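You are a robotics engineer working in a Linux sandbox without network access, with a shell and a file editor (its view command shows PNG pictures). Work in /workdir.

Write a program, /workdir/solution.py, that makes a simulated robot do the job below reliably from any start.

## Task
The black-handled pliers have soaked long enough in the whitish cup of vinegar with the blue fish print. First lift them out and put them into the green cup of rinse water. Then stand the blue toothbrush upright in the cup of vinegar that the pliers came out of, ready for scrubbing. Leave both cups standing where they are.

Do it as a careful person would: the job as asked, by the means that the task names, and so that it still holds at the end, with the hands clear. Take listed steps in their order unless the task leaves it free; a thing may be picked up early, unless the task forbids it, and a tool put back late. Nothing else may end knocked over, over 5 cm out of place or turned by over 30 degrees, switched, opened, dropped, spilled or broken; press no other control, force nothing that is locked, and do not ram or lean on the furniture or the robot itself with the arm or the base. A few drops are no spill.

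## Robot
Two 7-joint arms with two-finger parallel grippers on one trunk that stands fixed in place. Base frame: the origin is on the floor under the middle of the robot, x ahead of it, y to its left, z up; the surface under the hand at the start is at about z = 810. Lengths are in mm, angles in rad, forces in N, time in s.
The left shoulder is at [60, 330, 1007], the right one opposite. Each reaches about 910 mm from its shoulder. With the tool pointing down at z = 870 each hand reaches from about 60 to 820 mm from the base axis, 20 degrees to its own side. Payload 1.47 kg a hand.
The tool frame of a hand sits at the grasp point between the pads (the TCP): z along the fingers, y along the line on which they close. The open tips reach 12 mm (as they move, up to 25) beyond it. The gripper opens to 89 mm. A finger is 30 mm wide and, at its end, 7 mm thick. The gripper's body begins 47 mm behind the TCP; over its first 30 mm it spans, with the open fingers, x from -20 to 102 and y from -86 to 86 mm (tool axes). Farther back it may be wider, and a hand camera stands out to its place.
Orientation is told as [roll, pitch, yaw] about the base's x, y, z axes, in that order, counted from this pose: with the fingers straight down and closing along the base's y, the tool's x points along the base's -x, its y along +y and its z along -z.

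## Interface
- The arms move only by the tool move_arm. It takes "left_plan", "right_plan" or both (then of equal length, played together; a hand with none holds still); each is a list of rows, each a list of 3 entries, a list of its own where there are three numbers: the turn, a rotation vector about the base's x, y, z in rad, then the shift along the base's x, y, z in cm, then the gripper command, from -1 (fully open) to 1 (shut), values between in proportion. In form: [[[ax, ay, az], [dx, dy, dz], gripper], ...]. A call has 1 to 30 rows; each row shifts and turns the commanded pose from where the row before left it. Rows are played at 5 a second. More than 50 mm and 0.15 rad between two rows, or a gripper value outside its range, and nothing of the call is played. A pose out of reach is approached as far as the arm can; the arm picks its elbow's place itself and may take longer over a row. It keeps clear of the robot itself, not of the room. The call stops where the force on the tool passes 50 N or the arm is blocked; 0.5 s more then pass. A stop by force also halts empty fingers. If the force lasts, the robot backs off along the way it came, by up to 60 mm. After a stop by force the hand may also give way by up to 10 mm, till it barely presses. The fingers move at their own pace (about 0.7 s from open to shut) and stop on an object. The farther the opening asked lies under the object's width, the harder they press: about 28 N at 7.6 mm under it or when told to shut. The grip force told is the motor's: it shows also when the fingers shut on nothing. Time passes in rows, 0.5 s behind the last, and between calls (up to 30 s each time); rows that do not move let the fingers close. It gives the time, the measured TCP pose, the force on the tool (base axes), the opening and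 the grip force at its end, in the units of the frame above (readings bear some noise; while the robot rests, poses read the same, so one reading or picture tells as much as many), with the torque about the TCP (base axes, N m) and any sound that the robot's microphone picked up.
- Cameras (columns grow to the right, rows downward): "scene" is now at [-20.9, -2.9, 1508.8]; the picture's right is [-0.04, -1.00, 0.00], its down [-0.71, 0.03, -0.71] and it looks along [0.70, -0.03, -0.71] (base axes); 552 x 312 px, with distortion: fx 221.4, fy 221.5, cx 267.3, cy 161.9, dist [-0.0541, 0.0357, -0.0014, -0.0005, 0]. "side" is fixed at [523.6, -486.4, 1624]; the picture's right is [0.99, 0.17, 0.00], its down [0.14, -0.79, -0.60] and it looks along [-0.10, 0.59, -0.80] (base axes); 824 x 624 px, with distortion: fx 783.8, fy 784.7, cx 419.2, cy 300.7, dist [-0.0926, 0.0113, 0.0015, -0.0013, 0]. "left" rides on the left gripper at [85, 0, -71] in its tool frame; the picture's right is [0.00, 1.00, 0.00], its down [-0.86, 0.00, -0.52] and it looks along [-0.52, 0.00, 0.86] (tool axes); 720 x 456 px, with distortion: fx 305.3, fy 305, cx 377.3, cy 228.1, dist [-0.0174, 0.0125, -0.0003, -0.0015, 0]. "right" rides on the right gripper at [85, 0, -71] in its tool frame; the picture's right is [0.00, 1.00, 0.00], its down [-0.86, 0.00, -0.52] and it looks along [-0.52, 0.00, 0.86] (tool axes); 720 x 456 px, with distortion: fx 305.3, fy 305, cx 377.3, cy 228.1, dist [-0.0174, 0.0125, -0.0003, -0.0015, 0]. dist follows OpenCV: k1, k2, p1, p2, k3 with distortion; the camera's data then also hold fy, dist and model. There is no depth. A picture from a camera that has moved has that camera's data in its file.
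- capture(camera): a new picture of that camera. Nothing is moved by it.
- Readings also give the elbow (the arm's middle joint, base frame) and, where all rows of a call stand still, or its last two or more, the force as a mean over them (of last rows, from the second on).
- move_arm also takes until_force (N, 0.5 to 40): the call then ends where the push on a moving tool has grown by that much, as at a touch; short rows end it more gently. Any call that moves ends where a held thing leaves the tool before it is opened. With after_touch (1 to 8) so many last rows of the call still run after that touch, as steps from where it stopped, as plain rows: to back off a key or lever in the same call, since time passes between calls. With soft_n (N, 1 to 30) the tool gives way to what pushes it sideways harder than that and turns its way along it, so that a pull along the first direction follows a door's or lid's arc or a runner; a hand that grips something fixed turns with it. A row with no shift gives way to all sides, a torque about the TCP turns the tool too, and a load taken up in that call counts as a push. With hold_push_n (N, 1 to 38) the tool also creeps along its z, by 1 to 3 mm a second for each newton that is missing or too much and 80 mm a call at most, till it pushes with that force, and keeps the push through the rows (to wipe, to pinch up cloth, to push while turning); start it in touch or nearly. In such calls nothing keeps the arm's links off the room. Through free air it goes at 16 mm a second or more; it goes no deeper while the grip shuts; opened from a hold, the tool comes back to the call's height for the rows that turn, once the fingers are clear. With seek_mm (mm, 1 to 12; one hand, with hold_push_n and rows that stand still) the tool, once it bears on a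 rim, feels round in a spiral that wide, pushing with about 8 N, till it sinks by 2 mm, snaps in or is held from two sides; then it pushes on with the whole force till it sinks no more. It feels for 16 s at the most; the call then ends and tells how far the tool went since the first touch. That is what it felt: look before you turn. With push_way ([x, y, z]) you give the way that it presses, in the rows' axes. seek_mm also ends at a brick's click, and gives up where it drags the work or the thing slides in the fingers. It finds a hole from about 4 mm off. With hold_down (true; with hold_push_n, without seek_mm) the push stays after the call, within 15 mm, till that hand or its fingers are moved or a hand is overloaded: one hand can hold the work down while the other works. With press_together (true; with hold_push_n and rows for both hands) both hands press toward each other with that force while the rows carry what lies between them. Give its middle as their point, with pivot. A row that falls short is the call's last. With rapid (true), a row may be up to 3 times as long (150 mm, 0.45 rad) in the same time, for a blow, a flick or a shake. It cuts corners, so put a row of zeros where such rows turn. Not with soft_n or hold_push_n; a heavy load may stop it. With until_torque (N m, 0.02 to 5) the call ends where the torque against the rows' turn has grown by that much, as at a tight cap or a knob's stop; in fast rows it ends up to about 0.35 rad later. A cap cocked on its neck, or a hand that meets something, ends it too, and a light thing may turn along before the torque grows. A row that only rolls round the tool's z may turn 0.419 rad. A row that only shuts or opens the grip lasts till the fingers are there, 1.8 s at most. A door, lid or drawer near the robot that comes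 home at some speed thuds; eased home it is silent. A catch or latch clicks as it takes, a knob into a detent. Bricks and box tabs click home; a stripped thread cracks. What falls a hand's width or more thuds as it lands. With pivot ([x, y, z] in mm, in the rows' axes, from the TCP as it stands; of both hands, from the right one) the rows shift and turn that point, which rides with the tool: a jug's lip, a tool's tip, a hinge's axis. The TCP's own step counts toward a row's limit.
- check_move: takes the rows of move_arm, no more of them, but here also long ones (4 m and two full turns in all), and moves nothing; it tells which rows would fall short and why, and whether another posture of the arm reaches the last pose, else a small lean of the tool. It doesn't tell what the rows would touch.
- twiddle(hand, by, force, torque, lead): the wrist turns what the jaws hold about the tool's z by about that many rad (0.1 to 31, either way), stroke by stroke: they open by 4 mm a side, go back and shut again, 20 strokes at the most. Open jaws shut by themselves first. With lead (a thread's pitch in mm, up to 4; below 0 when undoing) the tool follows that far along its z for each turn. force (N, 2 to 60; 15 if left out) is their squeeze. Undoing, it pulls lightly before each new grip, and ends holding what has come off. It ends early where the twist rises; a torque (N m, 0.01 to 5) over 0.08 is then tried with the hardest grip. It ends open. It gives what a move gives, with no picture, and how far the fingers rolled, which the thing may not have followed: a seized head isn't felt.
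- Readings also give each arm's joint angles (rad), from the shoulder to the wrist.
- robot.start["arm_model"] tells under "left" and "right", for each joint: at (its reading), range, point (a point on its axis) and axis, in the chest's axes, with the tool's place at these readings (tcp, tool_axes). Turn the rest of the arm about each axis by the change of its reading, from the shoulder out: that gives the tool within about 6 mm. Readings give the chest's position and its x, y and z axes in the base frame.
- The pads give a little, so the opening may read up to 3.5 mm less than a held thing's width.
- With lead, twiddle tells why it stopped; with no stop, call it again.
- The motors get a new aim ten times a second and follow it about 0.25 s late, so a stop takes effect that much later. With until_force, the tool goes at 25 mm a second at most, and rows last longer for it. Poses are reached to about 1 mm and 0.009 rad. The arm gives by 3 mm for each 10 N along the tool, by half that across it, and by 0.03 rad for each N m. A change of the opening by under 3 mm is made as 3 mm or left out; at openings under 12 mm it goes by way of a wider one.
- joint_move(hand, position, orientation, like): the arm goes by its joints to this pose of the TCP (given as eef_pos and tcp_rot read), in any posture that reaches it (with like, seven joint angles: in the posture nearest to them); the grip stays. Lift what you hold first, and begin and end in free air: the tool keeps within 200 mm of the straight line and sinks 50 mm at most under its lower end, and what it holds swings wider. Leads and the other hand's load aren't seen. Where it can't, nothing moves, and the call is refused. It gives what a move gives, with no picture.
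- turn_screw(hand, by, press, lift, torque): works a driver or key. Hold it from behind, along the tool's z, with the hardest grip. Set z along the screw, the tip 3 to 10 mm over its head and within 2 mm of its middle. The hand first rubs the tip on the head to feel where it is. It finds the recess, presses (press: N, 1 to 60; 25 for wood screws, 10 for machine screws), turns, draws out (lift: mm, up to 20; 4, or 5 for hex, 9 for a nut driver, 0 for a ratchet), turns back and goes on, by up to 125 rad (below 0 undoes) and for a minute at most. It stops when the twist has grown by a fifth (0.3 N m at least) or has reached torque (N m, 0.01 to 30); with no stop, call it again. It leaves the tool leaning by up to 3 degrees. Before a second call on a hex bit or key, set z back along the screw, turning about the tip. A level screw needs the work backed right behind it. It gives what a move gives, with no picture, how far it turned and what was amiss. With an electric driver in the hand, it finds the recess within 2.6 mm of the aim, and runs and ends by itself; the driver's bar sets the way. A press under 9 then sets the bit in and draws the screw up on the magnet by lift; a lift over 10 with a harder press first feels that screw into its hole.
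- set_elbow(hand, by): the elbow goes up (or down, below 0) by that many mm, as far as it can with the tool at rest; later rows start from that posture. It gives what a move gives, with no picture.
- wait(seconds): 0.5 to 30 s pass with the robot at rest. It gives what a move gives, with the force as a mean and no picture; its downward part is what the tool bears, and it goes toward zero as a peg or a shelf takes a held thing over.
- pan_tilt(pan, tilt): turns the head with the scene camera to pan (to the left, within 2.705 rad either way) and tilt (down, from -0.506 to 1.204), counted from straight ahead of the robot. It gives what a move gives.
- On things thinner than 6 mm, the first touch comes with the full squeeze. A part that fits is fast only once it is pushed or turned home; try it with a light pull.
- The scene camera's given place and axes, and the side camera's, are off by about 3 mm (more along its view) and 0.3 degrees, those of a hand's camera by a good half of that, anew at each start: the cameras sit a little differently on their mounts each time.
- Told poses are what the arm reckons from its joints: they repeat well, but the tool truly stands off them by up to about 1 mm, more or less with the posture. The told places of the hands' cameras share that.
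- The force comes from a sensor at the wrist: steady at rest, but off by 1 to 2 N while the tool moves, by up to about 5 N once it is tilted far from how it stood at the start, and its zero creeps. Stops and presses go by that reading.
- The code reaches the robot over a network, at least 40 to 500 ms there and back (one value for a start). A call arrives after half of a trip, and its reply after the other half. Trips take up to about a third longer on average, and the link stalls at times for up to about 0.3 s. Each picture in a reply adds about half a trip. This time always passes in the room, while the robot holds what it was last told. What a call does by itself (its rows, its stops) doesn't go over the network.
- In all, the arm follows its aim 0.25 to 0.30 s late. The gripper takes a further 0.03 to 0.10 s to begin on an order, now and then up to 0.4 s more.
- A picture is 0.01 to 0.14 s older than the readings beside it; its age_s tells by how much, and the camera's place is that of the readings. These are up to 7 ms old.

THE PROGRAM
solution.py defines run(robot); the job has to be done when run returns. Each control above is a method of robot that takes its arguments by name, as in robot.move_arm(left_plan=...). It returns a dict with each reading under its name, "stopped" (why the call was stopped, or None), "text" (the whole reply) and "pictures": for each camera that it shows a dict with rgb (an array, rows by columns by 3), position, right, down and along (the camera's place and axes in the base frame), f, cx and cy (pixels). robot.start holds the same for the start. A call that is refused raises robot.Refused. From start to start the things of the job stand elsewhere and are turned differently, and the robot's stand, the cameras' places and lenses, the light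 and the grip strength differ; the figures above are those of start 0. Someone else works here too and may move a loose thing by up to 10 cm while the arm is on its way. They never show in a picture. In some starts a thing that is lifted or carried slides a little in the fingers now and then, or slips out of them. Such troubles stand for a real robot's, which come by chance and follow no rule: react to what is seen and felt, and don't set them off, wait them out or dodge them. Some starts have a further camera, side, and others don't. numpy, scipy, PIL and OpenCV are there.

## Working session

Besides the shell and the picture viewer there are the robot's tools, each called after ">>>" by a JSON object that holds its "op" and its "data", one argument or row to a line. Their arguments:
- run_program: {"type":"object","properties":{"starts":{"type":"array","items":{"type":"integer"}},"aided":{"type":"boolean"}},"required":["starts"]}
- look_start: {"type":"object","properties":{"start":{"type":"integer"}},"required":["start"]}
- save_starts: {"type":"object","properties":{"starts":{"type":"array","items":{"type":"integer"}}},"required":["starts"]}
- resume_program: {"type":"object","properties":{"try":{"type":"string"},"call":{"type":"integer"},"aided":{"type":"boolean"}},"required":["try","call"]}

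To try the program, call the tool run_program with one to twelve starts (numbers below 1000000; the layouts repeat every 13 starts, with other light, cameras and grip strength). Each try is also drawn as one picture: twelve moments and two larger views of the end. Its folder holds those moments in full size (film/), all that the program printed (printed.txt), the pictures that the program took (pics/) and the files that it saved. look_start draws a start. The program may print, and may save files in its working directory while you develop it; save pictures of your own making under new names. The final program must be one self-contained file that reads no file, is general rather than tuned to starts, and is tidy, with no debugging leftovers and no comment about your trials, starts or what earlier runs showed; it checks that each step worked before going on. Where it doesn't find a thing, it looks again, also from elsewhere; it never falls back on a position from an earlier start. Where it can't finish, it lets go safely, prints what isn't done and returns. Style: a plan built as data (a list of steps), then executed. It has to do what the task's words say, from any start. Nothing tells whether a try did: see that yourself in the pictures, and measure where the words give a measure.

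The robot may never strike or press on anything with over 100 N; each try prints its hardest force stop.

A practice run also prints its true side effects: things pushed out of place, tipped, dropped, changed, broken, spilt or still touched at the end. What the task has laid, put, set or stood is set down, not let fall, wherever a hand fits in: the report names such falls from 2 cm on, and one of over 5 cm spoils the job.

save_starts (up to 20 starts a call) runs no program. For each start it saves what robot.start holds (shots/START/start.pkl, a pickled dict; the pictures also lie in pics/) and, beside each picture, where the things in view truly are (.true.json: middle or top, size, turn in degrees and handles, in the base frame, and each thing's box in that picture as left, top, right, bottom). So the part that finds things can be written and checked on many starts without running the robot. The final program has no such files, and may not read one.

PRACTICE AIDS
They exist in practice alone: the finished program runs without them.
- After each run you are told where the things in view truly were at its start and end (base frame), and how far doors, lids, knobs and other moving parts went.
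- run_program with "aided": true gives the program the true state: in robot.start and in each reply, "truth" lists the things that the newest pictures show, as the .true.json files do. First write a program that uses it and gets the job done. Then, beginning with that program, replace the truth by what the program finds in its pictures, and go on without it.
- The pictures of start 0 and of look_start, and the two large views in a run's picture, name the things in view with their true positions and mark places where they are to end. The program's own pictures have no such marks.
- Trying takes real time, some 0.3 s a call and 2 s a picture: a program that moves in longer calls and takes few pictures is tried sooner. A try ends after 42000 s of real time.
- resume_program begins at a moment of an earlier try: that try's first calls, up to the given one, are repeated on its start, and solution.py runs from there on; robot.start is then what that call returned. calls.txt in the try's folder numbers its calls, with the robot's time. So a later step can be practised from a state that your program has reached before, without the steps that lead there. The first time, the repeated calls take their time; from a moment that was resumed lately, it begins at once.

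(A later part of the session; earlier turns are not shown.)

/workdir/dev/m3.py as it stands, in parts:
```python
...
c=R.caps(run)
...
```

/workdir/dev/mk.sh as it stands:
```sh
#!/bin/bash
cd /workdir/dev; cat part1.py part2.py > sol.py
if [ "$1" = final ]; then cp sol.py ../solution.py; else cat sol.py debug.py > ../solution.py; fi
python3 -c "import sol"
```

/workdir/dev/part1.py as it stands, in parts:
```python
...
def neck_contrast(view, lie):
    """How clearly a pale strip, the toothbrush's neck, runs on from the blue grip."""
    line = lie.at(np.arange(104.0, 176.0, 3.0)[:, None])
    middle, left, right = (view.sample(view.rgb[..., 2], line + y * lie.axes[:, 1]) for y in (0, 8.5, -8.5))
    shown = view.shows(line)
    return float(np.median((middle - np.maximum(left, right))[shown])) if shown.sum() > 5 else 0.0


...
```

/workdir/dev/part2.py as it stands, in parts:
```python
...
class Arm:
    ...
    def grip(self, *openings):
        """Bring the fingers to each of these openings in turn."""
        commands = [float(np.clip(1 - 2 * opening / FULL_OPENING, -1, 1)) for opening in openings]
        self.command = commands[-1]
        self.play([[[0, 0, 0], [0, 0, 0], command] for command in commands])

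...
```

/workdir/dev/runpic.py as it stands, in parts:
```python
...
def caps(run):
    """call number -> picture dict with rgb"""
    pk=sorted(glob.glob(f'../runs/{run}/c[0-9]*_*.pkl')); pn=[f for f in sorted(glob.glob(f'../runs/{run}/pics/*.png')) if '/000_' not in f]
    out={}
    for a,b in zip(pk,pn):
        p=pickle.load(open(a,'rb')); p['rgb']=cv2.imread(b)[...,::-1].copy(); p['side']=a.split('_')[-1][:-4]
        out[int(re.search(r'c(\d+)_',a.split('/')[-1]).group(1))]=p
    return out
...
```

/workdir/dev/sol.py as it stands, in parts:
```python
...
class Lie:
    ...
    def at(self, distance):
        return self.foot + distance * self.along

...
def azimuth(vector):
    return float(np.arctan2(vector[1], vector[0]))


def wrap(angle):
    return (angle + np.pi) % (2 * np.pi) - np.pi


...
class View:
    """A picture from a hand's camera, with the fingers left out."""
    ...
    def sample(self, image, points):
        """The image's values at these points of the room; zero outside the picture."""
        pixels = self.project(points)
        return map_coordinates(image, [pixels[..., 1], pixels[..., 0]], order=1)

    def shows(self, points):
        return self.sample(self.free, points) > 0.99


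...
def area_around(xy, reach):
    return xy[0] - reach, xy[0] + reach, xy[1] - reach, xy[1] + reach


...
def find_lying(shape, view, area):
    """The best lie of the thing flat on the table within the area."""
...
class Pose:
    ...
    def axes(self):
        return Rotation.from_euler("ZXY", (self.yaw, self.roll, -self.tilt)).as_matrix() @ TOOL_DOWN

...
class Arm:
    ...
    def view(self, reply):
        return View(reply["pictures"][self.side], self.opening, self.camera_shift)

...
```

```bash
cd /workdir/dev; sed -n 305,630p part2.py
```

```text
    """The poses over the cup, just within it, with the foot on its floor, and leaning toward the nearest rim."""
    manner, entry = MANNERS[shape], np.append(xy, RIM + 25.0)
    upright = hanging(held, entry, yaw)
    face = upright.holding(held).axes[:, 0]
    ahead = face * np.sign(face @ upright.axes[:, 2] + 1e-9)
    foot, lean = np.append(xy, CUP_FLOOR) + manner.foot_offset * ahead, LEAN * ahead
    over = upright if manner.dangles else hanging(held, entry, yaw, lean)
    return [over, over.shifted(-55.0 * UP), over.shifted(foot - entry), hanging(held, foot, yaw, lean)]


def way_over_table(lie, pose, goal):
    """The poses by which a lying thing, grasped in this pose, goes just over the table to the goal."""
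    yaw = pose.yaw + wrap(azimuth(goal.along) - azimuth(lie.along))
    end = pose_with(pose.grip_on(lie).foot, goal.foot, yaw, pose.tilt, pose.roll)
    return [pose.shifted(10.0 * UP), end.shifted(10.0 * UP), end]


def way_up(shape, lie, pose, xy=None):
    """The poses by which a thing grasped in this pose is lifted, out of the cup at xy or off the table."""
    if xy is None:
        return [pose.shifted(rise * UP) for rise in (15.0, shape.length if MANNERS[shape].dangles else 60.0)]
    held, mouth = pose.grip_on(lie), np.append(xy, RIM)
    foot = lie.foot + 0.3 * (mouth - lie.foot) * (1, 1, 0) + 6.0 * UP
    return [hanging(held, foot, pose.yaw, (mouth - foot) * (1, 1, 0) / (RIM - CUP_FLOOR)),
            hanging(held, mouth - 80.0 * UP, pose.yaw), hanging(held, mouth + 22.0 * UP, pose.yaw)]


# ---------------------------------------------------------------- the job

# Where a camera stands to see a place: how far back, how high, and how far round it.
NEAR_STATIONS = ((70.0, 220.0, 0.0), (130.0, 230.0, 0.6), (180.0, 260.0, -0.4))
HIGH_STATIONS = ((40.0, 480.0, 0.9), (40.0, 480.0, -0.9), (120.0, 450.0, 0.0))
WIDE_TARGETS = ((560.0, 60.0), (520.0, 300.0), (760.0, 120.0))
CUP_STRAY = 130.0                               # how far from its last place a cup is looked for
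SEEN = 0.55                                     # the least score at which a thing counts as seen
SEEN_LYING = 0.5


class Job:
    """What is known of the table, and the steps that change it."""

    def __init__(self, robot):
        self.robot = robot
        self.readings = dict(robot.start)
        self.arms = [Arm(robot, side, self.readings) for side in ("left", "right")]
        self.cups = {}                          # "vinegar" and "rinse": where each stands
        self.other_cups = []
        self.lies = {}                          # shape: its lie when last seen
        self.arm = self.arms[0]                 # the arm at work
        self.grasp = None
        self.tried = []                         # earlier grasps, each with the lie it was meant for
        self.load = None                        # the shape in the fingers
        self.held = None                        # its lie in the tool's frame
        self.origin = None                      # the name of the cup it came from; None for the table
        self.way_back = []                      # the poses by which it came from there, last first
        self.entry_yaw = 0.0
        self.stumbles = 0                       # setbacks since it was grasped
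        self.cramped = False                    # whether the thing lies where no grasp will do

    @property
    def idle_arm(self):
        return next(arm for arm in self.arms if arm is not self.arm)

    def cup_round(self, lie):
        """The name of the cup in which a thing stands that lies so, or None."""
        return next((name for name, xy in self.cups.items()
                     if stands(lie) and np.linalg.norm(lie.foot[:2] - xy) < RIM_RADIUS), None)

    def cup_of(self, shape):
        return self.cup_round(self.lies[shape]) if shape in self.lies else None

    # ---- room and routes

    def room(self, arm, poses, opening, shape=None, cup=None):
        """The hand's least gap to the table and what stands on it; the fingers may near the shape and the cup."""
        body, fingers = body_points(opening), finger_points(opening)[::5]
        body = np.vstack([np.vstack([pose.carry(body), arm.wrist_points(pose)]) for pose in poses])
        hand = np.vstack([body] + [pose.carry(fingers) for pose in poses])
        gaps = [body[:, 2].min() - TABLE]
        gaps += [gap_to_cup(body if name == cup else hand, xy).min() for name, xy in self.cups.items()]
        gaps += [gap_to_cup(hand, xy).min() for xy in self.other_cups]
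        for other, lie in self.lies.items():
            if other is not shape and stands(lie):
                gaps.append(np.linalg.norm(hand[:, None] - spine(other, lie), axis=2).min() - 8.0)
        return float(min(gaps))

    def travel_pose(self, arm, pose):
        """The pose, raised if need be till the hand and its load pass over everything."""
        lowest = pose.carry(np.vstack([body_points(arm.opening), finger_points(arm.opening)]))[:, 2].min()
        rise = TRAVEL_HEIGHT - lowest
        if self.load and arm is self.arm:
            tops = [RIM] + [lie.at(shape.length)[2] for shape, lie in self.lies.items()]
            rise = max(rise, max(tops) + 22.0 - spine(self.load, pose.holding(self.held))[:, 2].min())
        return pose.shifted(max(rise, 0.0) * UP)

    def routes(self, arm, goal):
        """Routes over the things to the goal: straight, and with the wrist's turn made nearer the shoulder."""
        start = arm.pose
        outward = unit((start.place + goal.place - 2 * arm.shoulder) * (1, 1, 0))
        hub = np.append((arm.shoulder + 430.0 * outward)[:2], 1100.0)
        level_start, level_goal = (pose_with(20.0 * UP, pose.carry(20.0 * UP), pose.yaw, 0.0) for pose in (start, goal))
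        straight = [[start, goal], [start, level_start, level_goal], [start, level_start, goal], [start, level_goal]]
        by_hub = [[first, Pose(hub, start.yaw, 0.0), Pose(hub, goal.yaw, 0.0), last]
                  for first, last in product((start, level_start), (goal, level_goal))]
        for corners in straight + by_hub:
            route = [self.travel_pose(arm, pose) for pose in corners[:1] + subdivide(corners, 400.0, 0.6)] + [goal]
            if max(arm.stretch(pose) for pose in route) < ARM_REACH:
                yield route

    def route_to(self, arm, poses):
        """A route to the first of the poses from which the arm can go on through the others, or None."""
        for _, route in zip(range(3), self.routes(arm, poses[0])):
            if self.room(arm, subdivide(route[-2:], 25.0, 0.2), arm.opening, self.load) > 3.0 \
                    and arm.can_follow(route + poses[1:]):
                return route
        return None

    def travel(self, arm, route):
        if self.load and arm is self.arm:
            arm.move(route, step=30.0, angle_step=0.11)
        else:
            arm.move(route)

    def go_to_first(self, arm, poses):
        """Travel to the first of these poses that the arm can reach. Tells whether there was one."""
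        for pose in poses:
            route = self.route_to(arm, [pose])
            if route:
                self.travel(arm, route)
                return True
        return False

    def rest(self, arm):
        pose = arm.rest_pose()
        if np.linalg.norm(arm.pose.place - pose.place) > 20.0:
            self.go_to_first(arm, [pose, replace(pose, yaw=arm.pose.yaw, tilt=0.0)])

    def take_arm(self, arm):
        """Put this arm to work, with the other out of its way."""
        self.arm = arm
        self.rest(self.idle_arm)

    def nearest_arms(self, place):
        return sorted(self.arms, key=lambda arm: np.linalg.norm(place - arm.shoulder) - 150.0 * (arm is self.arm))

    # ---- looking

    def views_from(self, choices):
        """Pictures, with the fingers wide open, from those of these poses that their arms can reach."""
        for arm, pose in choices:
            self.take_arm(arm)
            arm.open_to(FULL_OPENING)
            if self.go_to_first(arm, [pose]):
                yield arm.look()

    def views_of(self, target, stations=NEAR_STATIONS):
        """Pictures of a place, each from elsewhere."""
        return self.views_from((arm, arm.pose_to_see(target, back, height, swing * arm.sign))
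                               for arm, (back, height, swing) in product(self.nearest_arms(target), stations))

    def wide_views(self):
        """Pictures of the whole table, each from elsewhere."""
        return self.views_from((arm, arm.pose_to_see(np.array([x, y * arm.sign, TABLE]), 0.5 * x - 130.0, 450.0))
                               for arm, (x, y) in product(self.nearest_arms(self.arm.pose.place), WIDE_TARGETS))

    def see_cup(self, name, view):
        """Note where the picture shows the cup. Gives how far that is from where it was; None if unseen."""
        before = self.cups[name]
        cups = [cup for cup in find_cups(view, area_around(before, CUP_STRAY))
                if cup.green == (name == "rinse") and np.linalg.norm(cup.xy - before) < CUP_STRAY
                and (cup.green or apart(cup.xy, self.other_cups))]
        if not cups:
            return None
        self.cups[name] = max(cups, key=lambda cup: cup.score - np.linalg.norm(cup.xy - before) / 300).xy
        self.other_cups = [xy for xy in self.other_cups if apart(xy, self.cups.values())]
        shift = np.append(self.cups[name] - before, 0.0)
        for shape, lie in self.lies.items():
            if stands(lie) and np.linalg.norm(lie.foot[:2] - before) < RIM_RADIUS:
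                self.lies[shape] = replace(lie, foot=lie.foot + shift)
        return float(np.linalg.norm(shift))

    def see_cups(self, view, area):
        """Note where the picture shows the job's cups, and any others within the area."""
        for name in self.cups:
            self.see_cup(name, view)
        self.other_cups += [cup.xy for cup in find_cups(view, area)
                            if cup.score > 0.6 and apart(cup.xy, [*self.cups.values(), *self.other_cups])]

    def note(self, shape, lie, least=SEEN):
        seen = lie.score > least
        if seen:
            self.lies[shape] = lie
        return seen

    def see_in_cup(self, shape, name, view):
        if self.see_cup(name, view) is None:
            return False
        expected = [self.lies[shape]] if self.cup_of(shape) == name else []
        return self.note(shape, find_in_cup(shape, [view], self.cups[name], expected))

    def see_again(self, shape, view):
        """Look for the thing about where it was last seen."""
        name = self.cup_of(shape)
        if name:
            return self.see_in_cup(shape, name, view)
        area = area_around(self.lies[shape].at(80.0), 170.0)
        self.see_cups(view, area)
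        return self.note(shape, find_lying(shape, view, area), SEEN_LYING)

    def survey(self):
        """Find the green cup, the whitish cup with the pliers in it, and the toothbrush."""
        first = [arm.view(self.robot.start) for arm in self.arms]
        for view in chain(first, self.wide_views()):
            for cup in find_cups(view, WORK_AREA):
                if cup.green:
                    self.cups.setdefault("rinse", cup.xy)
                elif "vinegar" not in self.cups and self.note(PLIERS, find_in_cup(PLIERS, [view], cup.xy), 0.45):
                    self.cups["vinegar"] = cup.xy
                else:
                    self.other_cups.append(cup.xy)
            self.other_cups = [xy for xy in self.other_cups if apart(xy, self.cups.values())]
            if BRUSH not in self.lies:
                self.note(BRUSH, find_lying(BRUSH, view, WORK_AREA), 0.6)
            if len(self.cups) == 2 and BRUSH in self.lies:
                return
        if len(self.cups) < 2:
            raise Setback("the two cups were not both seen")

    def confirm(self, shape):
        """Look closely where the thing was last seen."""
        lie = self.lies[shape]
        target = np.append(lie.foot[:2], RIM) if stands(lie) else lie.at(80.0) + 60.0 * UP
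        if any(self.see_again(shape, view) for view in islice(self.views_of(target), 2)):
            return True
        del self.lies[shape]
        return False

    def look_into(self, shape, cup, looks):
        """Whether the thing shows in the cup in one of so many pictures from above."""
        views = self.views_of(np.append(self.cups[cup], RIM))
        return any(self.see_in_cup(shape, cup, view) for view in islice(views, looks))

    def find(self, shape):
        """Find the thing: where it was last seen, in either cup, or lying on the table."""
        if shape in self.lies and self.confirm(shape):
            return
        if any(self.look_into(shape, name, 1) for name in self.cups):
            return
        for view in self.wide_views():
            self.see_cups(view, WORK_AREA)
            if self.note(shape, find_lying(shape, view, WORK_AREA), SEEN_LYING) and self.confirm(shape):
                return
        raise Setback(f"the {shape.name} could not be found")

    # ---- choosing how

    def entries(self, arm, shape, held, cup, spare=0.0):
        """The yaws with which the arm could put the held thing into the cup, the best first, with their costs."""
        xy = self.cups[cup]
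        outward = azimuth(xy - arm.shoulder[:2]) + (np.pi if held.along[0] > 0 else 0.0)
        found = []
        for swing in np.arange(-90, 91, 15) * DEG:
            for yaw in arm.yaws(outward + swing):
                way = way_into_cup(shape, held, xy, yaw)
                stretch = max(arm.stretch(pose) for pose in way + [way[0].shifted(30.0 * UP)])
                room = self.room(arm, way, WORKING_OPENING, shape, cup) if stretch < ARM_REACH - spare else 0.0
                if room > 4.0 + spare:
                    wound = max(0.0, abs(yaw - arm.sign * 2.6) - 2.4)
                    found.append((abs(swing - 0.2 * arm.sign) + wound + max(0.0, 18.0 - room) / 6
                                  + max(0.0, stretch - 590.0) / 30, yaw))
        return sorted(found)

    def pose_of(self, lie, grasp):
        return grasp_pose(lie, grasp, self.cups.get(self.cup_round(lie)))

    def lift_poses(self, shape, lie, pose):
        return way_up(shape, lie, pose, self.cups.get(self.cup_round(lie)))

    def failures(self, lie, grasp):
        """How often much the same grasp has been tried on a thing that lay so."""
        return sum(old.arm is grasp.arm and abs(old.yaw - grasp.yaw) + abs(old.tilt - grasp.tilt) < 0.2
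                   and np.linalg.norm(hold_on(old_lie, old).point - hold_on(lie, grasp).point) < 10.0
                   for old, old_lie in self.tried)

    def grasp_choices(self, lie, holds, table_tilts):
        """All grasps by these holds that are worth a thought, each with a first cost."""
        for arm, side in product(self.arms, [sign * lie.axes[:, 1] for sign in (1, -1)[:len(holds)]]):
            grasp = Grasp(arm, 0.0, 0.0, holds, side)
            if stands(lie):
                outward = azimuth(lie.foot - arm.shoulder) + np.pi
                ways = [(abs(swing) / 120, outward + swing * DEG, tilt * DEG)
                        for swing, tilt in product(range(-75, 76, 25), (-10, -20, -30, -40))]
            else:
                along = azimuth(hold_on(lie, grasp).way)
                ways = [(0.3 * rank, along, tilt * DEG) for rank, tilt in enumerate(table_tilts)]
            for cost, angle, tilt in ways:
                for yaw in arm.yaws(angle):
                    grasp = grasp._replace(yaw=yaw, tilt=tilt)
                    failures = self.failures(lie, grasp)
                    wound = max(0.0, abs(yaw - arm.sign * 2.6) - 2.6)
                    if failures < 2:
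                        yield cost + wound + 0.3 * (arm is not self.arm) + 1.5 * failures, grasp

    def strain(self, arm, shape, poses, cup=None, spare=0.0):
        """A cost for going through the poses, which grows as room and reach run out; infinite without them."""
        stretch = max(arm.stretch(pose) for pose in poses)
        room = self.room(arm, poses, WORKING_OPENING, shape, cup) if stretch < ARM_REACH - spare else 0.0
        return max(0.0, 25.0 - room) / 8 + max(0.0, stretch - 600.0) / 30 if room > 8.0 + spare else np.inf

    def grasps(self, shape, lie, cup, spare=0.0):
        """The grasps that leave room for the hand and lead into the cup, the best first, each with its way on."""
        found = []
        for cost, grasp in self.grasp_choices(lie, MANNERS[shape].holds, MANNERS[shape].table_tilts):
            pose = self.pose_of(lie, grasp)
            up = self.lift_poses(shape, lie, pose)
            cost += self.strain(grasp.arm, shape, descent(pose) + up, self.cup_round(lie), spare)
            entries = self.entries(grasp.arm, shape, pose.grip_on(lie), cup, 7.0) if cost < np.inf else []
            if entries:
                shallow = (pose.carry(fingertip(8.0) * UP)[2] - RIM) / 3 if stands(lie) else 0.0
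                found.append((cost + entries[0][0] + shallow, grasp, up[-2:]))
        return [(grasp, onward) for _, grasp, onward in sorted(found, key=itemgetter(0))]

    def better_lies(self, shape, cup, views):
        """Lies on bare table in which the thing could be grasped with room to spare, the nearest first."""
        lie = self.lies[shape]
        outline = box_points((0,), np.array([-1, 0, 1]) * (shape.half_width + 8), np.linspace(-8, shape.length + 8, 24))
```

```bash
cd /workdir/dev; cat debug.py; cat mkf.sh; cat fault.py; ls ../runs | tail -30
```

```text
import pickle as _pk
np.set_printoptions(precision=1, suppress=True)
_log = open('log.txt', 'w')
def L(*a): print(*a, file=_log, flush=True)
def _lie(l): return f'foot{l.foot} lean {np.arccos(np.clip(l.along[2],-1,1))/DEG:.0f} az {azimuth(l.along)/DEG:.0f} s{l.score:.2f}'
class _Proxy:
    def __init__(s, r): s.r = r; s.start = r.start; s.Refused = r.Refused; s.n = 0; s.seen = {}; s.last = r.start
    def _t(s, r):
        return ' '.join(f"{t['name'][:6]}{t['centre']}y{t['yaw']:.0f}t{t['tilt']}".replace('.0','').replace(' ','') for t in r.get('truth', []) if t['name'] in ('long-nose pliers', 'blue toothbrush', 'rinse cup', 'fish print cup'))
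    def _c(s, r):
        o = []
        for t in r.get('truth', []):
            if t['name'] in ('long-nose pliers', 'blue toothbrush', 'rinse cup', 'fish print cup'):
                x = f"{t['name'][:4]}{t['centre']}y{t['yaw']:.0f}t{t['tilt']}".replace('.0','').replace(' ','')
                if s.seen.get(t['name']) != x: o.append(x)
                s.seen[t['name']] = x
        return ' '.join(o)
    def move_arm(s, **k):
        s.n += 1; r = s.r.move_arm(**k); h = 'left' if 'left_plan' in k else 'right'; s.last = r
        extra = [l for l in r['text'].split('\n') if not l.startswith(('left_', 'right_', 'chest', 'head', 'clock')) and 'joints allow' not in l]
        L(f"  {s.n} t{r['clock']} {h[0]} rows {len(k[h+'_plan'])} {r[h+'_eef_pos']} F{r[h+'_force']} w{r[h+'_width']} E{r[h+'_elbow']} R{r[h+'_tcp_rot']} ", s._c(r), ' '.join(extra)[:110])
        return r
    def check_move(s, **k):
        s.n += 1; r = s.r.check_move(**k)
        if 'short' in r['text']: L(f'  {s.n} check', r['text'][:170])
        return r
    def capture(s, **k):
        s.n += 1; r = s.r.capture(**k); L(f"  {s.n} capture {k['camera']}", s._c(r))
        p = dict(r['pictures'][k['camera']]); del p['rgb']; p['opening'] = s.last.get(k['camera'] + '_width'); p['truth'] = r.get('truth')
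        _pk.dump(p, open(f'c{s.n:03d}_{k["camera"]}.pkl', 'wb'))
        return r
    def __getattr__(s, n): return getattr(s.r, n)
def _wrapf(name, fmt):
    f = globals()[name]
    def g(*a, **k):
        r = f(*a, **k); L('    ' + name, fmt(r)); return r
    globals()[name] = g
for _n in ('find_in_cup', 'find_lying', 'find_held'): _wrapf(_n, _lie)
_fc = find_cups
def find_cups(*a):
    r = _fc(*a)
    if r: L('    cups', ' '.join(f"{'G' if c.green else 'W'}{c.xy}{c.score:.2f}" for c in r))
    return r
def _wrapm(name):
    f = getattr(Job, name)
    def g(job, *a, **k):
        L('==', name, *[getattr(x, 'name', x) for x in a if isinstance(x, (Shape, str))])
        try: r = f(job, *a, **k)
        except Setback as e: L('!! SETBACK', e); raise
        if name in ('approach','make_room') and job.grasp: L('   grasp', job.grasp.arm.side, round(job.grasp.yaw / DEG), round(job.grasp.tilt / DEG), job.grasp.side, job.grasp.holds[0].point)
        if name == 'take': L('   pose', np.round(job.arm.pose.angles / DEG), 'held foot', job.held.foot, 'top', job.held.at(job.load.length))
        if name == 'carry': L('   entry', round(job.entry_yaw / DEG), round(job.arm.pose.tilt / DEG))
        return r
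    setattr(Job, name, g)
for _n in 'survey find approach take lift carry lower release check_stands clear_hands recover give_up watch put_back make_room'.split():
    if hasattr(Job, _n): _wrapm(_n)
_run = run
def run(robot): _run(_Proxy(robot))
#!/bin/bash
cd /workdir/dev; ./mk.sh; sed "s/__FAULT__/$1/" fault.py >> ../solution.py

FAULT = __FAULT__
_carry = Job.carry
_done = set()
def _faulty(job, shape, cup):
    if shape.name in FAULT and shape.name not in _done:
        _done.add(shape.name); arm = job.arm
        rng = np.random.default_rng(int(abs(job.robot.start['left_eef_pos'][0]) * 10))
        yaw = job.entries(arm, shape, job.held, cup)[0][1]
        route = job.route_to(arm, way_into_cup(shape, job.held, job.cups[cup], yaw))
        path = subdivide([arm.pose] + route, 20.0, 0.1)
        far = [i for i, p in enumerate(path) if min(np.linalg.norm(spine(shape, p.holding(job.held))[:, :2] - xy, axis=1).min() for xy in job.cups.values()) > 60]
        if shape is PLIERS:
            v = job.cups['vinegar']
            for _ in range(500):
                xy = v + rng.uniform(-200, 200, 2)
                if 470 < xy[0] < 640 and min(np.linalg.norm(xy - c) for c in job.cups.values()) > 150: break
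            goal = hanging(job.held, np.append(xy, RIM + 25), arm.pose.yaw + rng.uniform(-0.5, 0.5))
            job.go_to_first(arm, [goal]); arm.move([goal.shifted(-FAULT[shape.name] * UP)])
        else:
            arm.move(path[:far[int(rng.uniform(0.4, 1) * len(far))] + 1])
        arm.grip(30.0, 30.0, 30.0); arm.grip(0.0)
        raise Setback('forced drop')
    _carry(job, shape, cup)
Job.carry = _faulty
025_start70
025_start71
025_start72
025_start73
025_start74
025_start75
026_start76
026_start77
026_start78
026_start79
026_start80
026_start81
026_start82
026_start83
026_start84
026_start85
026_start86
026_start87
027_start88
027_start89
027_start90
027_start91
027_start92
027_start93
027_start94
027_start95
027_start96
027_start97
027_start98
027_start99
```

```bash
cd /workdir/dev; sed -n 628,645p part2.py; grep -n -B22 -A12 "SETBACK" ../runs/026_start80/log.txt | cut -c1-220 | head -120
```

```text
        """Lies on bare table in which the thing could be grasped with room to spare, the nearest first."""
        lie = self.lies[shape]
        outline = box_points((0,), np.array([-1, 0, 1]) * (shape.half_width + 8), np.linspace(-8, shape.length + 8, 24))
        moves = product(range(-160, 161, 40), range(-160, 161, 40), (0, -25, 25, -50, 50, -90, 90, -135, 135))
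        for x, y, twist in sorted(moves, key=np.linalg.norm)[1:]:
            goal = nudged(lie, lie.at(shape.length / 2), np.array([x, y, 0.0]), twist * DEG * UP)
            points = goal.carry(outline)
            free = np.any([view.sample(view.cues["bare"], points) > 0.5 for view in views], axis=0)
            own = np.linalg.norm(points[:, None] - spine(shape, lie), axis=2).min(axis=1) < 14.0
            if (free | own).mean() > 0.96 and self.grasps(shape, goal, cup, 12.0):
                yield goal

    def shifting_grasps(self, shape, goal):
        """The grasps by which the lying thing could be shifted to the goal, the best first, each with its way on."""
        lie, found = self.lies[shape], []

        def gap(lie):
            return min(gap_to_cup(spine(shape, lie), xy).min() for xy in [*self.cups.values(), *self.other_cups])
53-  29 t54.0 l rows 3 [485.0, 39.1, 979.5] F[0.0, -0.6, -0.1] w25.6 E[75.0, 308.1, 1303.0] R[-0.103, 0.414, 2.7]  long[478,3,893]y180t81 rins[464,18,877]y55t0 
54-  30 t56.0 l rows 6 [472.3, 41.6, 1069.3] F[0.3, -0.4, -0.4] w25.6 E[42.0, 320.0, 1303.9] R[-0.101, 0.414, 2.7]   
55-== check_stands pliers rinse
56-  31 t57.7 l rows 1 [472.4, 41.5, 1069.5] F[-0.1, -0.3, -0.2] w88.3 E[42.9, 320.0, 1304.1] R[-0.103, 0.414, 2.7]   
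57-  33 t59.8 l rows 6 [398.5, 66.9, 1053.8] F[-0.6, -0.9, 0.0] w88.3 E[-53.1, 404.9, 1272.1] R[0.0, 0.763, 2.479]   
58-  34 capture left 
59-    cups W[628.1 194.3]0.91 G[463.2  17.8]0.77
60-    find_in_cup foot[467.9  15.3 813.5] lean 9 az -6 s0.77
61-== find toothbrush
62-  36 t63.6 l rows 7 [324.6, 209.7, 984.8] F[-0.2, -0.6, 0.1] w88.3 E[-105.8, 573.0, 1051.0] R[0.004, 0.763, 2.721]   
63-  37 capture left 
64-    find_lying foot[466.1 223.2 815. ] lean 90 az -143 s0.88
65-== approach toothbrush vinegar
66-  38 t65.8 l rows 1 [324.7, 209.8, 984.8] F[-0.1, -0.6, -0.1] w26.4 E[-105.8, 573.0, 1051.0] R[0.004, 0.763, 2.719]   
67-  40 t69.8 l rows 16 [342.3, 131.0, 898.3] F[-0.2, -0.3, -0.1] w26.4 E[27.9, 375.1, 1299.0] R[-0.002, 0.26, -2.5]   
68-   grasp left 217 -15 [ 0.6 -0.8  0. ] [  0.   0. 162.]
69-== take toothbrush
70-  41 capture left 
71-    find_lying foot[465.4 223.1 815. ] lean 90 az -143 s0.86
72-  42 t73.0 l rows 8 [342.8, 131.0, 860.6] F[-0.2, -0.3, 0.1] w26.4 E[44.0, 355.0, 1303.1] R[0.002, 0.262, -2.501]  blue[442,100,818]y-117t0 
73-  43 capture left 
74-    find_lying foot[484.6 184.2 815. ] lean 90 az -117 s0.81
75:!! SETBACK the place of the toothbrush has changed
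76-== recover
77-  44 t76.4 l rows 11 [342.7, 131.0, 1067.9] F[0.0, -0.2, -0.2] w26.4 E[2.1, 407.0, 1288.7] R[0.002, 0.26, -2.501]   
78-== find toothbrush
79-  45 t78.0 l rows 1 [342.9, 131.0, 1068.0] F[-0.1, -0.2, -0.2] w88.8 E[2.1, 407.0, 1288.7] R[0.002, 0.26, -2.499]   
80-  47 t81.9 l rows 15 [376.0, 153.7, 985.5] F[0.0, -1.1, -0.1] w88.8 E[-49.1, 515.8, 1213.1] R[-0.002, 0.768, 2.628]   
81-  48 capture left 
82-    cups G[462.8  19.2]0.80
83-    cups W[626.9 196.9]0.98 G[462.7  19.2]0.80
84-    cups G[462.8  19.2]0.80
85-    find_lying foot[484.2 185.  815. ] lean 90 az -117 s0.87
86-== approach toothbrush vinegar
87:!! SETBACK no grasp of the toothbrush is in reach
88-== recover
89-  49 t84.0 l rows 4 [375.4, 154.1, 1058.3] F[-0.3, -0.7, 0.1] w88.8 E[-43.8, 541.9, 1187.9] R[-0.002, 0.766, 2.628]   
90-== find toothbrush
91-  51 t85.7 l rows 4 [377.3, 153.3, 984.4] F[0.0, -0.3, -0.3] w88.8 E[-47.2, 514.0, 1214.9] R[0.003, 0.759, 2.633]   
92-  52 capture left 
93-    cups G[462.7  18.8]0.79
94-    cups G[462.7  18.8]0.79
95-    cups G[462.7  18.8]0.79
96-    find_lying foot[484.4 184.9 815. ] lean 90 az -117 s0.87
97-== make_room toothbrush vinegar
98-  54 t89.4 l rows 11 [369.5, 74.5, 1190.2] F[0.0, -0.3, 0.1] w88.8 E[20.1, 372.9, 1298.9] R[-0.002, 0.538, -2.782]   
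99-  55 capture left 
100-  57 t94.2 l rows 18 [432.2, 177.1, 1190.4] F[-0.3, -0.6, -0.1] w88.8 E[99.9, 528.9, 1225.0] R[-0.002, 0.539, 1.702]   
101-  58 capture left 
102-  59 t97.0 l rows 1 [432.1, 177.0, 1190.4] F[-0.2, -0.5, 0.0] w25.9 E[99.9, 528.9, 1225.0] R[-0.003, 0.539, 1.702]   
103-  61 t100.2 l rows 11 [461.3, 139.2, 899.8] F[-0.2, -0.4, 0.0] w25.9 E[209.7, 537.1, 1160.1] R[0.001, 0.521, 1.099]   
104-== take toothbrush
105-  62 capture left 
106-    find_lying foot[483.5 184.4 815. ] lean 90 az -117 s0.85
107-  63 t103.3 l rows 9 [461.1, 139.8, 862.6] F[-0.2, -0.5, 0.0] w25.9 E[218.0, 540.1, 1148.1] R[0.001, 0.52, 1.108]   
108-  64 capture left 
109-    find_lying foot[484.1 184.4 815. ] lean 90 az -117 s0.86
110-  65 t105.2 l rows 3 [461.3, 138.9, 850.9] F[-0.2, -0.4, 0.0] w25.9 E[220.9, 540.0, 1142.1] R[-0.003, 0.529, 1.098]   
111-  66 t108.0 l rows 10 [461.5, 139.4, 839.4] F[-0.4, -0.3, 0.4] w25.9 E[224.9, 539.1, 1141.0] R[0.002, 0.52, 1.1]   stopped in row 10 (left hand): the force on the tool changed by as much as was asked; the commanded p
112-  67 t109.0 l rows 1 [460.9, 139.3, 839.5] F[-0.4, -0.4, -0.3] w25.9 E[224.0, 539.9, 1140.1] R[-0.004, 0.527, 1.098]   
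113-  68 capture left 
114-    find_lying foot[430.6  78.6 815. ] lean 90 az 64 s0.83
115:!! SETBACK the place of the toothbrush has changed
116:!! SETBACK the place of the toothbrush has changed
117-== recover
118-  69 t112.6 l rows 12 [460.7, 138.4, 1068.1] F[-0.5, -0.4, -0.4] w25.9 E[194.8, 517.0, 1195.8] R[-0.004, 0.527, 1.098]   
119-== find toothbrush
120-  70 t114.0 l rows 1 [460.6, 139.6, 1067.9] F[-0.6, -0.5, -0.1] w88.3 E[194.1, 517.0, 1195.9] R[-0.004, 0.527, 1.098]   
121-  72 t118.5 l rows 18 [390.8, 182.6, 984.7] F[-0.2, -0.7, -0.4] w88.3 E[-90.8, 457.0, 1230.0] R[0.002, 0.761, 2.73]   
122-  73 capture left 
123-    cups G[463.1  19.4]0.75
124-    cups G[463.1  19.4]0.75
125-    cups G[463.1  19.4]0.75
126-    find_lying foot[484.2 183.9 815. ] lean 90 az -117 s0.87
127-== make_room toothbrush vinegar
128-  75 t122.1 l rows 11 [369.8, 73.1, 1189.8] F[0.1, -0.4, -0.1] w88.3 E[-12.0, 347.9, 1295.0] R[0.004, 0.538, -2.782]   
```

```bash
cd /workdir/dev; cat m3.py; cat ev_lying.py; ls ../runs/026_start80/ ../runs/026_start80/pics | head -90
```

```text
import sys,cv2,numpy as np,runpic as R
run=sys.argv[1]; ks=[int(x) for x in sys.argv[2:]]
c=R.caps(run)
ims=[]
for k in ks:
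    im=np.ascontiguousarray(c[k]['rgb'][...,::-1]).copy(); cv2.putText(im,str(k),(10,30),0,1,(0,0,255),2); ims.append(im)
while len(ims)%2: ims.append(np.zeros_like(ims[0]))
cv2.imwrite('m1.png',np.vstack([np.hstack(ims[i:i+2]) for i in range(0,len(ims),2)]))
import sys,glob,os,numpy as np,runpic as R,importlib
from multiprocessing import Pool
import sol
def one(run):
    out=[]
    c=R.caps(run)
    for k,p in c.items():
        T={t['name']:t for t in (p.get('truth') or [])}
        v=sol.View(p,p['opening'] or 88.8)
        if p['position'][2]<1000: continue
        l=sol.find_lying(sol.PLIERS,v,sol.WORK_AREA)
        t=T.get('long-nose pliers')
        ly=t is not None and t['centre'][2]<830
        err=np.linalg.norm(l.at(80)[:2]-t['centre'][:2]) if t else 999
        out.append((run,k,ly,round(err),round(l.score,2),np.round(l.at(80)[:2]).tolist(),round(p['position'][2])))
    return out
if __name__=='__main__':
    runs=[os.path.basename(r) for r in sorted(glob.glob('/workdir/runs/021_*'))]
    with Pool(8) as P: res=sum(P.map(one,runs),[])
    tp=[r for r in res if r[2] and r[3]<35]; fp=[r for r in res if not(r[2] and r[3]<35)]
    print('true',len(tp),np.percentile([r[4] for r in tp],[0,5,10,25,50,100]))
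    print('low true',sorted(tp,key=lambda r:r[4])[:8])
    print('false',len(fp)); 
    for r in sorted(fp,key=lambda r:-r[4])[:12]: print(r)
    print('missed',[(r[0],r[1],r[4]) for r in fp if r[2]])
../runs/026_start80/:
c005_left.pkl
c008_left.pkl
c010_left.pkl
c013_left.pkl
c017_left.pkl
c020_left.pkl
c022_left.pkl
c024_left.pkl
c034_left.pkl
c037_left.pkl
c041_left.pkl
c043_left.pkl
c048_left.pkl
c052_left.pkl
c055_left.pkl
c058_left.pkl
c062_left.pkl
c064_left.pkl
c068_left.pkl
c073_left.pkl
c076_left.pkl
c079_left.pkl
c083_left.pkl
c085_left.pkl
c089_left.pkl
c098_left.pkl
c100_left.pkl
c104_left.pkl
c108_left.pkl
c112_left.pkl
c113_right.pkl
c116_right.pkl
c118_left.pkl
c119_right.pkl
c132_left.pkl
c135_left.pkl
calls.txt
film
film.png
log.txt
pics
printed.txt
solution.py

../runs/026_start80/pics:
000_left.json
000_left.png
000_right.json
000_right.png
000_scene.json
000_scene.png
000_side.json
000_side.png
007_left.json
007_left.png
010_left.json
010_left.png
013_left.json
013_left.png
016_left.json
016_left.png
021_left.json
021_left.png
025_left.json
025_left.png
027_left.json
027_left.png
030_left.json
030_left.png
043_left.json
043_left.png
046_left.json
046_left.png
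051_left.json
051_left.png
054_left.json
054_left.png
060_left.json
060_left.png
065_left.json
065_left.png
069_left.json
069_left.png
072_left.json
072_left.png
077_left.json
077_left.png
080_left.json
080_left.png
```

```bash
cd /workdir/dev; python3 m3.py 026_start80 62 64 68 89; cat > flip.py <<'E'
import sys,glob,os,numpy as np,runpic as R
from multiprocessing import Pool
import sol
rec=[]
_n=sol.neck_contrast
def one(run):
    out=[]
    try: c=R.caps(run)
    except Exception as e: return out
    state=None
    for k,p in sorted(c.items()):
        T={t['name']:t for t in (p.get('truth') or [])}
        t=T.get('blue toothbrush')
        if t is None or t['centre'][2]>830: continue
        v=sol.View(p,p['opening'] or 88.8)
        if p['position'][2]>1200: continue
        rec=[]
        def nc(view,lie):
            r=_n(view,lie); rec.append((lie,r)); return r
        sol.neck_contrast=nc
        l=sol.find_lying(sol.BRUSH,v,sol.area_around(t['centre'],170))
        if l.score<0.5: continue
        i=[j for j,(x,_) in enumerate(rec) if x is l][0]
        o=rec[i^1]
        right=abs(sol.wrap(sol.azimuth(l.along)-t['yaw']*sol.DEG))<1.5
        out.append((run,k,bool(right),round(p['position'][2]),round(l.score,2),round(rec[i][1],2),round(o[0].score,2),round(o[1],2)))
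    return out
if __name__=='__main__':
    runs=[os.path.basename(r) for r in sorted(glob.glob('/workdir/runs/02[5-7]_*'))]
    with Pool(8) as P: res=sum(P.map(one,runs),[])
    print(len(res)); 
    print('wrong'); [print(r) for r in res if not r[2]]
    print('narrow'); [print(r) for r in sorted([r for r in res if r[2]],key=lambda r:r[4]+r[5]-r[6]-r[7])[:25]]
E
time python3 flip.py
```

```text
333
wrong
('025_start66', 8, False, 1133, 0.76, 0.32, 0.8, 0.0)
('025_start66', 10, False, 1104, 0.68, 0.0, 0.67, 0.0)
('025_start69', 5, False, 1164, 0.69, 0.06, 0.7, 0.0)
('025_start69', 10, False, 1092, 0.85, 0.19, 0.88, 0.15)
('025_start75', 39, False, 1004, 0.83, 0.43, 0.86, 0.38)
('026_start76', 13, False, 1057, 0.79, 0.23, 0.79, 0.23)
('026_start76', 22, False, 1183, 0.9, 0.03, 0.91, 0.0)
('026_start79', 8, False, 1132, 0.76, 0.21, 0.8, 0.0)
('026_start80', 68, False, 944, 0.83, 0.25, 0.86, 0.21)
('026_start82', 10, False, 1092, 0.84, 0.24, 0.87, 0.2)
('027_start89', 22, False, 1185, 0.76, 0.05, 0.78, 0.0)
('027_start90', 5, False, 1164, 0.7, 0.0, 0.69, 0.0)
('027_start95', 10, False, 1092, 0.84, 0.22, 0.88, 0.14)
('027_start97', 10, False, 1100, 0.81, 0.34, 0.82, 0.3)
('027_start98', 5, False, 1163, 0.88, 0.0, 0.86, 0.0)
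narrow
('025_start72', 5, True, 1164, 0.82, 0.0, 0.82, 0.0)
('026_start81', 67, True, 923, 0.86, 0.34, 0.8, 0.39)
('026_start77', 5, True, 1164, 0.69, 0.0, 0.67, 0.0)
('026_start84', 10, True, 1103, 0.81, 0.36, 0.79, 0.36)
('026_start77', 37, True, 1164, 0.79, 0.0, 0.78, -0.01)
('025_start66', 13, True, 1072, 0.76, 0.0, 0.74, 0.0)
('027_start90', 37, True, 1164, 0.78, 0.0, 0.76, 0.0)
('026_start79', 115, True, 1164, 0.86, 0.44, 0.82, 0.46)
('025_start64', 5, True, 1163, 0.7, 0.0, 0.67, 0.0)
('026_start76', 5, True, 1164, 0.79, 0.35, 0.78, 0.33)
('027_start93', 5, True, 1163, 0.83, 0.0, 0.81, -0.02)
('027_start99', 32, True, 1164, 0.84, 0.0, 0.81, -0.01)
('026_start80', 89, True, 943, 0.86, 0.25, 0.83, 0.24)
('025_start67', 13, True, 1058, 0.86, 0.0, 0.81, 0.01)
('025_start75', 10, True, 1091, 0.8, 0.0, 0.79, -0.03)
('027_start88', 10, True, 1091, 0.76, 0.0, 0.75, -0.03)
('026_start79', 13, True, 1072, 0.78, 0.0, 0.74, 0.0)
('027_start89', 13, True, 1058, 0.8, 0.34, 0.78, 0.32)
('025_start71', 10, True, 1102, 0.84, 0.34, 0.81, 0.32)
('025_start67', 5, True, 1164, 0.84, 0.0, 0.81, -0.02)
('025_start73', 38, True, 1164, 0.84, 0.0, 0.8, -0.01)
('027_start89', 5, True, 1163, 0.79, 0.42, 0.77, 0.38)
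('026_start80', 5, True, 1163, 0.85, 0.0, 0.82, -0.03)
('026_start79', 10, True, 1101, 0.74, 0.0, 0.67, 0.0)
('025_start73', 26, True, 1189, 0.67, 0.08, 0.66, 0.0)
real	0m54.285s
user	1m44.021s
sys	0m0.742s
```

View /workdir/dev/m1.png

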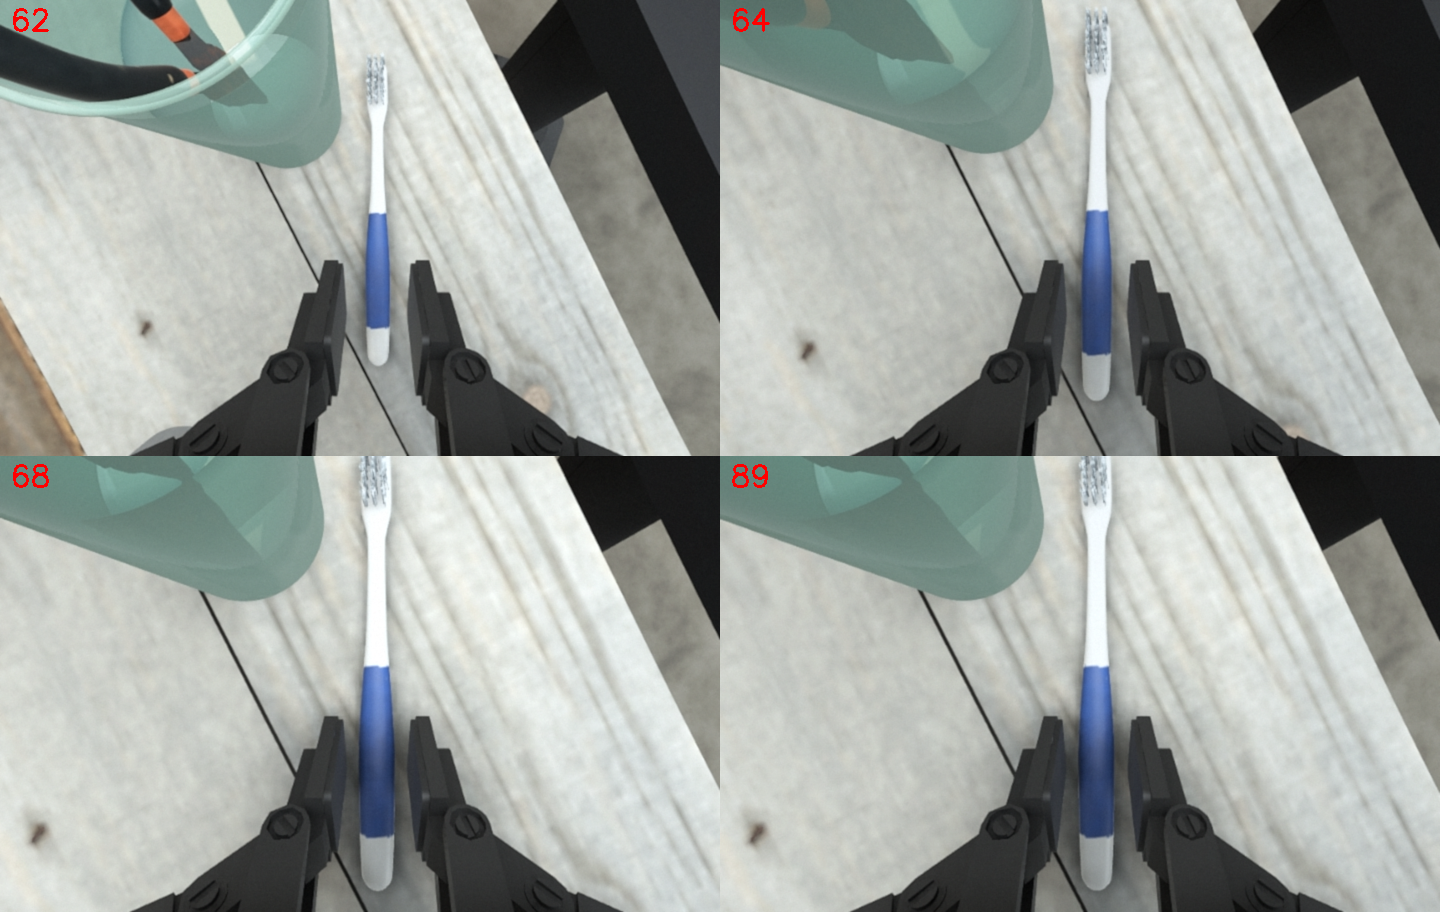

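```bash
cd /workdir/dev; cat > flip2.py <<'E'
import sys,glob,os,numpy as np,runpic as R
from multiprocessing import Pool
import sol
_n=sol.neck_contrast
def mk(a,b,st,mode):
    def f(view,lie):
        line = lie.at(np.arange(a,b,st)[:, None])
        middle, left, right = (view.sample(view.rgb[..., 2], line + y * lie.axes[:, 1]) for y in (0, 8.5, -8.5))
        shown = view.shows(line)
        d=(middle - np.maximum(left, right))
        if mode=='med': return float(np.median(d[shown])) if shown.sum() > 5 else 0.0
        if mode=='mean': return float(np.mean(np.clip(d,-0.3,0.3)*shown))
    return f
V={'old':mk(104.,176.,3.,'med'),'124-176':mk(124.,176.,2.,'med'),'124-160':mk(124.,160.,1.5,'med'),'120-166':mk(120.,166.,2,'med'),'m124-160':mk(124.,160.,1.5,'mean'),'m104':mk(104.,176.,3,'mean')}
def one(run):
    out=[]
    try: c=R.caps(run)
    except Exception as e: return out
    for k,p in sorted(c.items()):
        T={t['name']:t for t in (p.get('truth') or [])}
        t=T.get('blue toothbrush')
        if t is None or t['centre'][2]>830: continue
        v=sol.View(p,p['opening'] or 88.8)
        rec=[]
        def nc(view,lie):
            r=_n(view,lie); rec.append((lie,r)); return r
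        sol.neck_contrast=nc
        l=sol.find_lying(sol.BRUSH,v,sol.area_around(t['centre'],170))
        if l.score<0.5: continue
        i=[j for j,(x,_) in enumerate(rec) if x is l][0]
        o=rec[i^1][0]
        right=abs(sol.wrap(sol.azimuth(l.along)-t['yaw']*sol.DEG))<1.5
        good,bad=(l,o) if right else (o,l)
        whole=bool(v.shows(good.at(np.array([[100.],[120],[140],[150]]))).all())
        out.append((run,k,round(p['position'][2]),whole,{n:round(good.score+f(v,good)-bad.score-f(v,bad),2) for n,f in V.items()}))
    return out
if __name__=='__main__':
    runs=[os.path.basename(r) for r in sorted(glob.glob('/workdir/runs/02[3-7]_*'))]
    with Pool(8) as P: res=sum(P.map(one,runs),[])
    print(len(res), sum(r[3] for r in res))
    for n in V:
        for w in (True,False):
            m=np.array([r[4][n] for r in res if r[3]==w]); print(n,w,(m<=0).sum(),np.round(np.percentile(m,[0,1,2,5,25,50]),2))
    for r in sorted([r for r in res if r[3]],key=lambda r:r[4]['124-160'])[:12]: print(r)
E
time python3 flip2.py
```

```text
645 556
old True 15 [-0.08 -0.03 -0.01  0.09  0.28  0.37]
old False 21 [-0.3  -0.3  -0.28 -0.05  0.01  0.04]
124-176 True 4 [-0.27  0.05  0.12  0.18  0.3   0.38]
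124-176 False 16 [-0.15 -0.15 -0.07 -0.02  0.01  0.05]
124-160 True 2 [-0.28  0.11  0.14  0.2   0.32  0.39]
124-160 False 16 [-0.2  -0.17 -0.07 -0.02  0.02  0.05]
120-166 True 2 [-0.24  0.1   0.15  0.2   0.31  0.39]
120-166 False 15 [-0.16 -0.1  -0.05 -0.02  0.02  0.05]
m124-160 True 2 [-0.19  0.09  0.14  0.21  0.29  0.31]
m124-160 False 17 [-0.15 -0.1  -0.07 -0.02  0.02  0.05]
m104 True 1 [-0.05  0.06  0.1   0.14  0.21  0.25]
m104 False 35 [-0.07 -0.06 -0.06 -0.06 -0.01  0.02]
('024_start63', 5, 1163, True, {'old': -0.05, '124-176': -0.27, '124-160': -0.28, '120-166': -0.24, 'm124-160': -0.19, 'm104': -0.05})
('025_start71', 20, 1244, True, {'old': 0.04, '124-176': -0.02, '124-160': -0.04, '120-166': -0.04, 'm124-160': -0.03, 'm104': 0.07})
('023_start47', 29, 1186, True, {'old': 0.06, '124-176': -0.03, '124-160': 0.04, '120-166': 0.03, 'm124-160': 0.04, 'm104': 0.04})
('027_start97', 20, 1244, True, {'old': 0.09, '124-176': 0.05, '124-160': 0.07, '120-166': 0.06, 'm124-160': 0.07, 'm104': 0.12})
('025_start73', 26, 1189, True, {'old': 0.09, '124-176': -0.0, '124-160': 0.08, '120-166': 0.08, 'm124-160': 0.08, 'm104': 0.09})
('026_start86', 24, 1275, True, {'old': 0.06, '124-176': 0.05, '124-160': 0.1, '120-166': 0.09, 'm124-160': 0.09, 'm104': 0.02})
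('023_start49', 35, 1095, True, {'old': 0.11, '124-176': 0.15, '124-160': 0.11, '120-166': 0.14, 'm124-160': 0.12, 'm104': 0.09})
('023_start47', 24, 1274, True, {'old': 0.04, '124-176': 0.04, '124-160': 0.12, '120-166': 0.12, 'm124-160': 0.09, 'm104': 0.01})
('023_start47', 27, 1274, True, {'old': 0.05, '124-176': 0.05, '124-160': 0.12, '120-166': 0.11, 'm124-160': 0.11, 'm104': 0.02})
('027_start91', 5, 1164, True, {'old': 0.12, '124-176': 0.12, '124-160': 0.13, '120-166': 0.14, 'm124-160': 0.14, 'm104': 0.1})
('027_start95', 13, 1058, True, {'old': 0.13, '124-176': 0.12, '124-160': 0.13, '120-166': 0.12, 'm124-160': 0.16, 'm104': 0.13})
('023_start50', 54, 1095, True, {'old': 0.15, '124-176': 0.16, '124-160': 0.14, '120-166': 0.17, 'm124-160': 0.2, 'm104': 0.16})
real	1m59.260s
user	3m41.863s
sys	0m1.391s
```

```bash
cd /workdir/dev; cp part1.py part1_v6.py; cp part2.py part2_v6.py
python3 - <<'E'
s=open('part1.py').read()
s=s.replace('''    """How clearly a pale strip, the toothbrush's neck, runs on from the blue grip."""
    line = lie.at(np.arange(104.0, 176.0, 3.0)[:, None])''','''    """How clearly a pale strip, the toothbrush's neck, runs on from the blue grip, farther than its butt does."""
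    line = lie.at(np.arange(120.0, 166.0, 2.0)[:, None])''')
open('part1.py','w').write(s)
E
grep -n -A3 "def neck_contrast" part1.py; ./mk.sh; cat summ.py
```

```text
420:def neck_contrast(view, lie):
421-    """How clearly a pale strip, the toothbrush's neck, runs on from the blue grip, farther than its butt does."""
422-    line = lie.at(np.arange(120.0, 166.0, 2.0)[:, None])
423-    middle, left, right = (view.sample(view.rgb[..., 2], line + y * lie.axes[:, 1]) for y in (0, 8.5, -8.5))
import pickle,json,glob,os
for s in range(20):
    d=pickle.load(open(f'shots/{s}/start.pkl','rb'))
    th={}
    for f in glob.glob(f'shots/{s}/pics/*.true.json'):
        for t in json.load(open(f))['things']: th[t['name']]=t
    print('---',s,list(d['pictures']),d['left_eef_pos'],d['right_eef_pos'],d['chest position'],d['head pan, tilt'])
    for n in sorted(th):
        t=th[n]; print('   ',n,{k:v for k,v in t.items() if k not in('name','box','shut_open','moves')})
```

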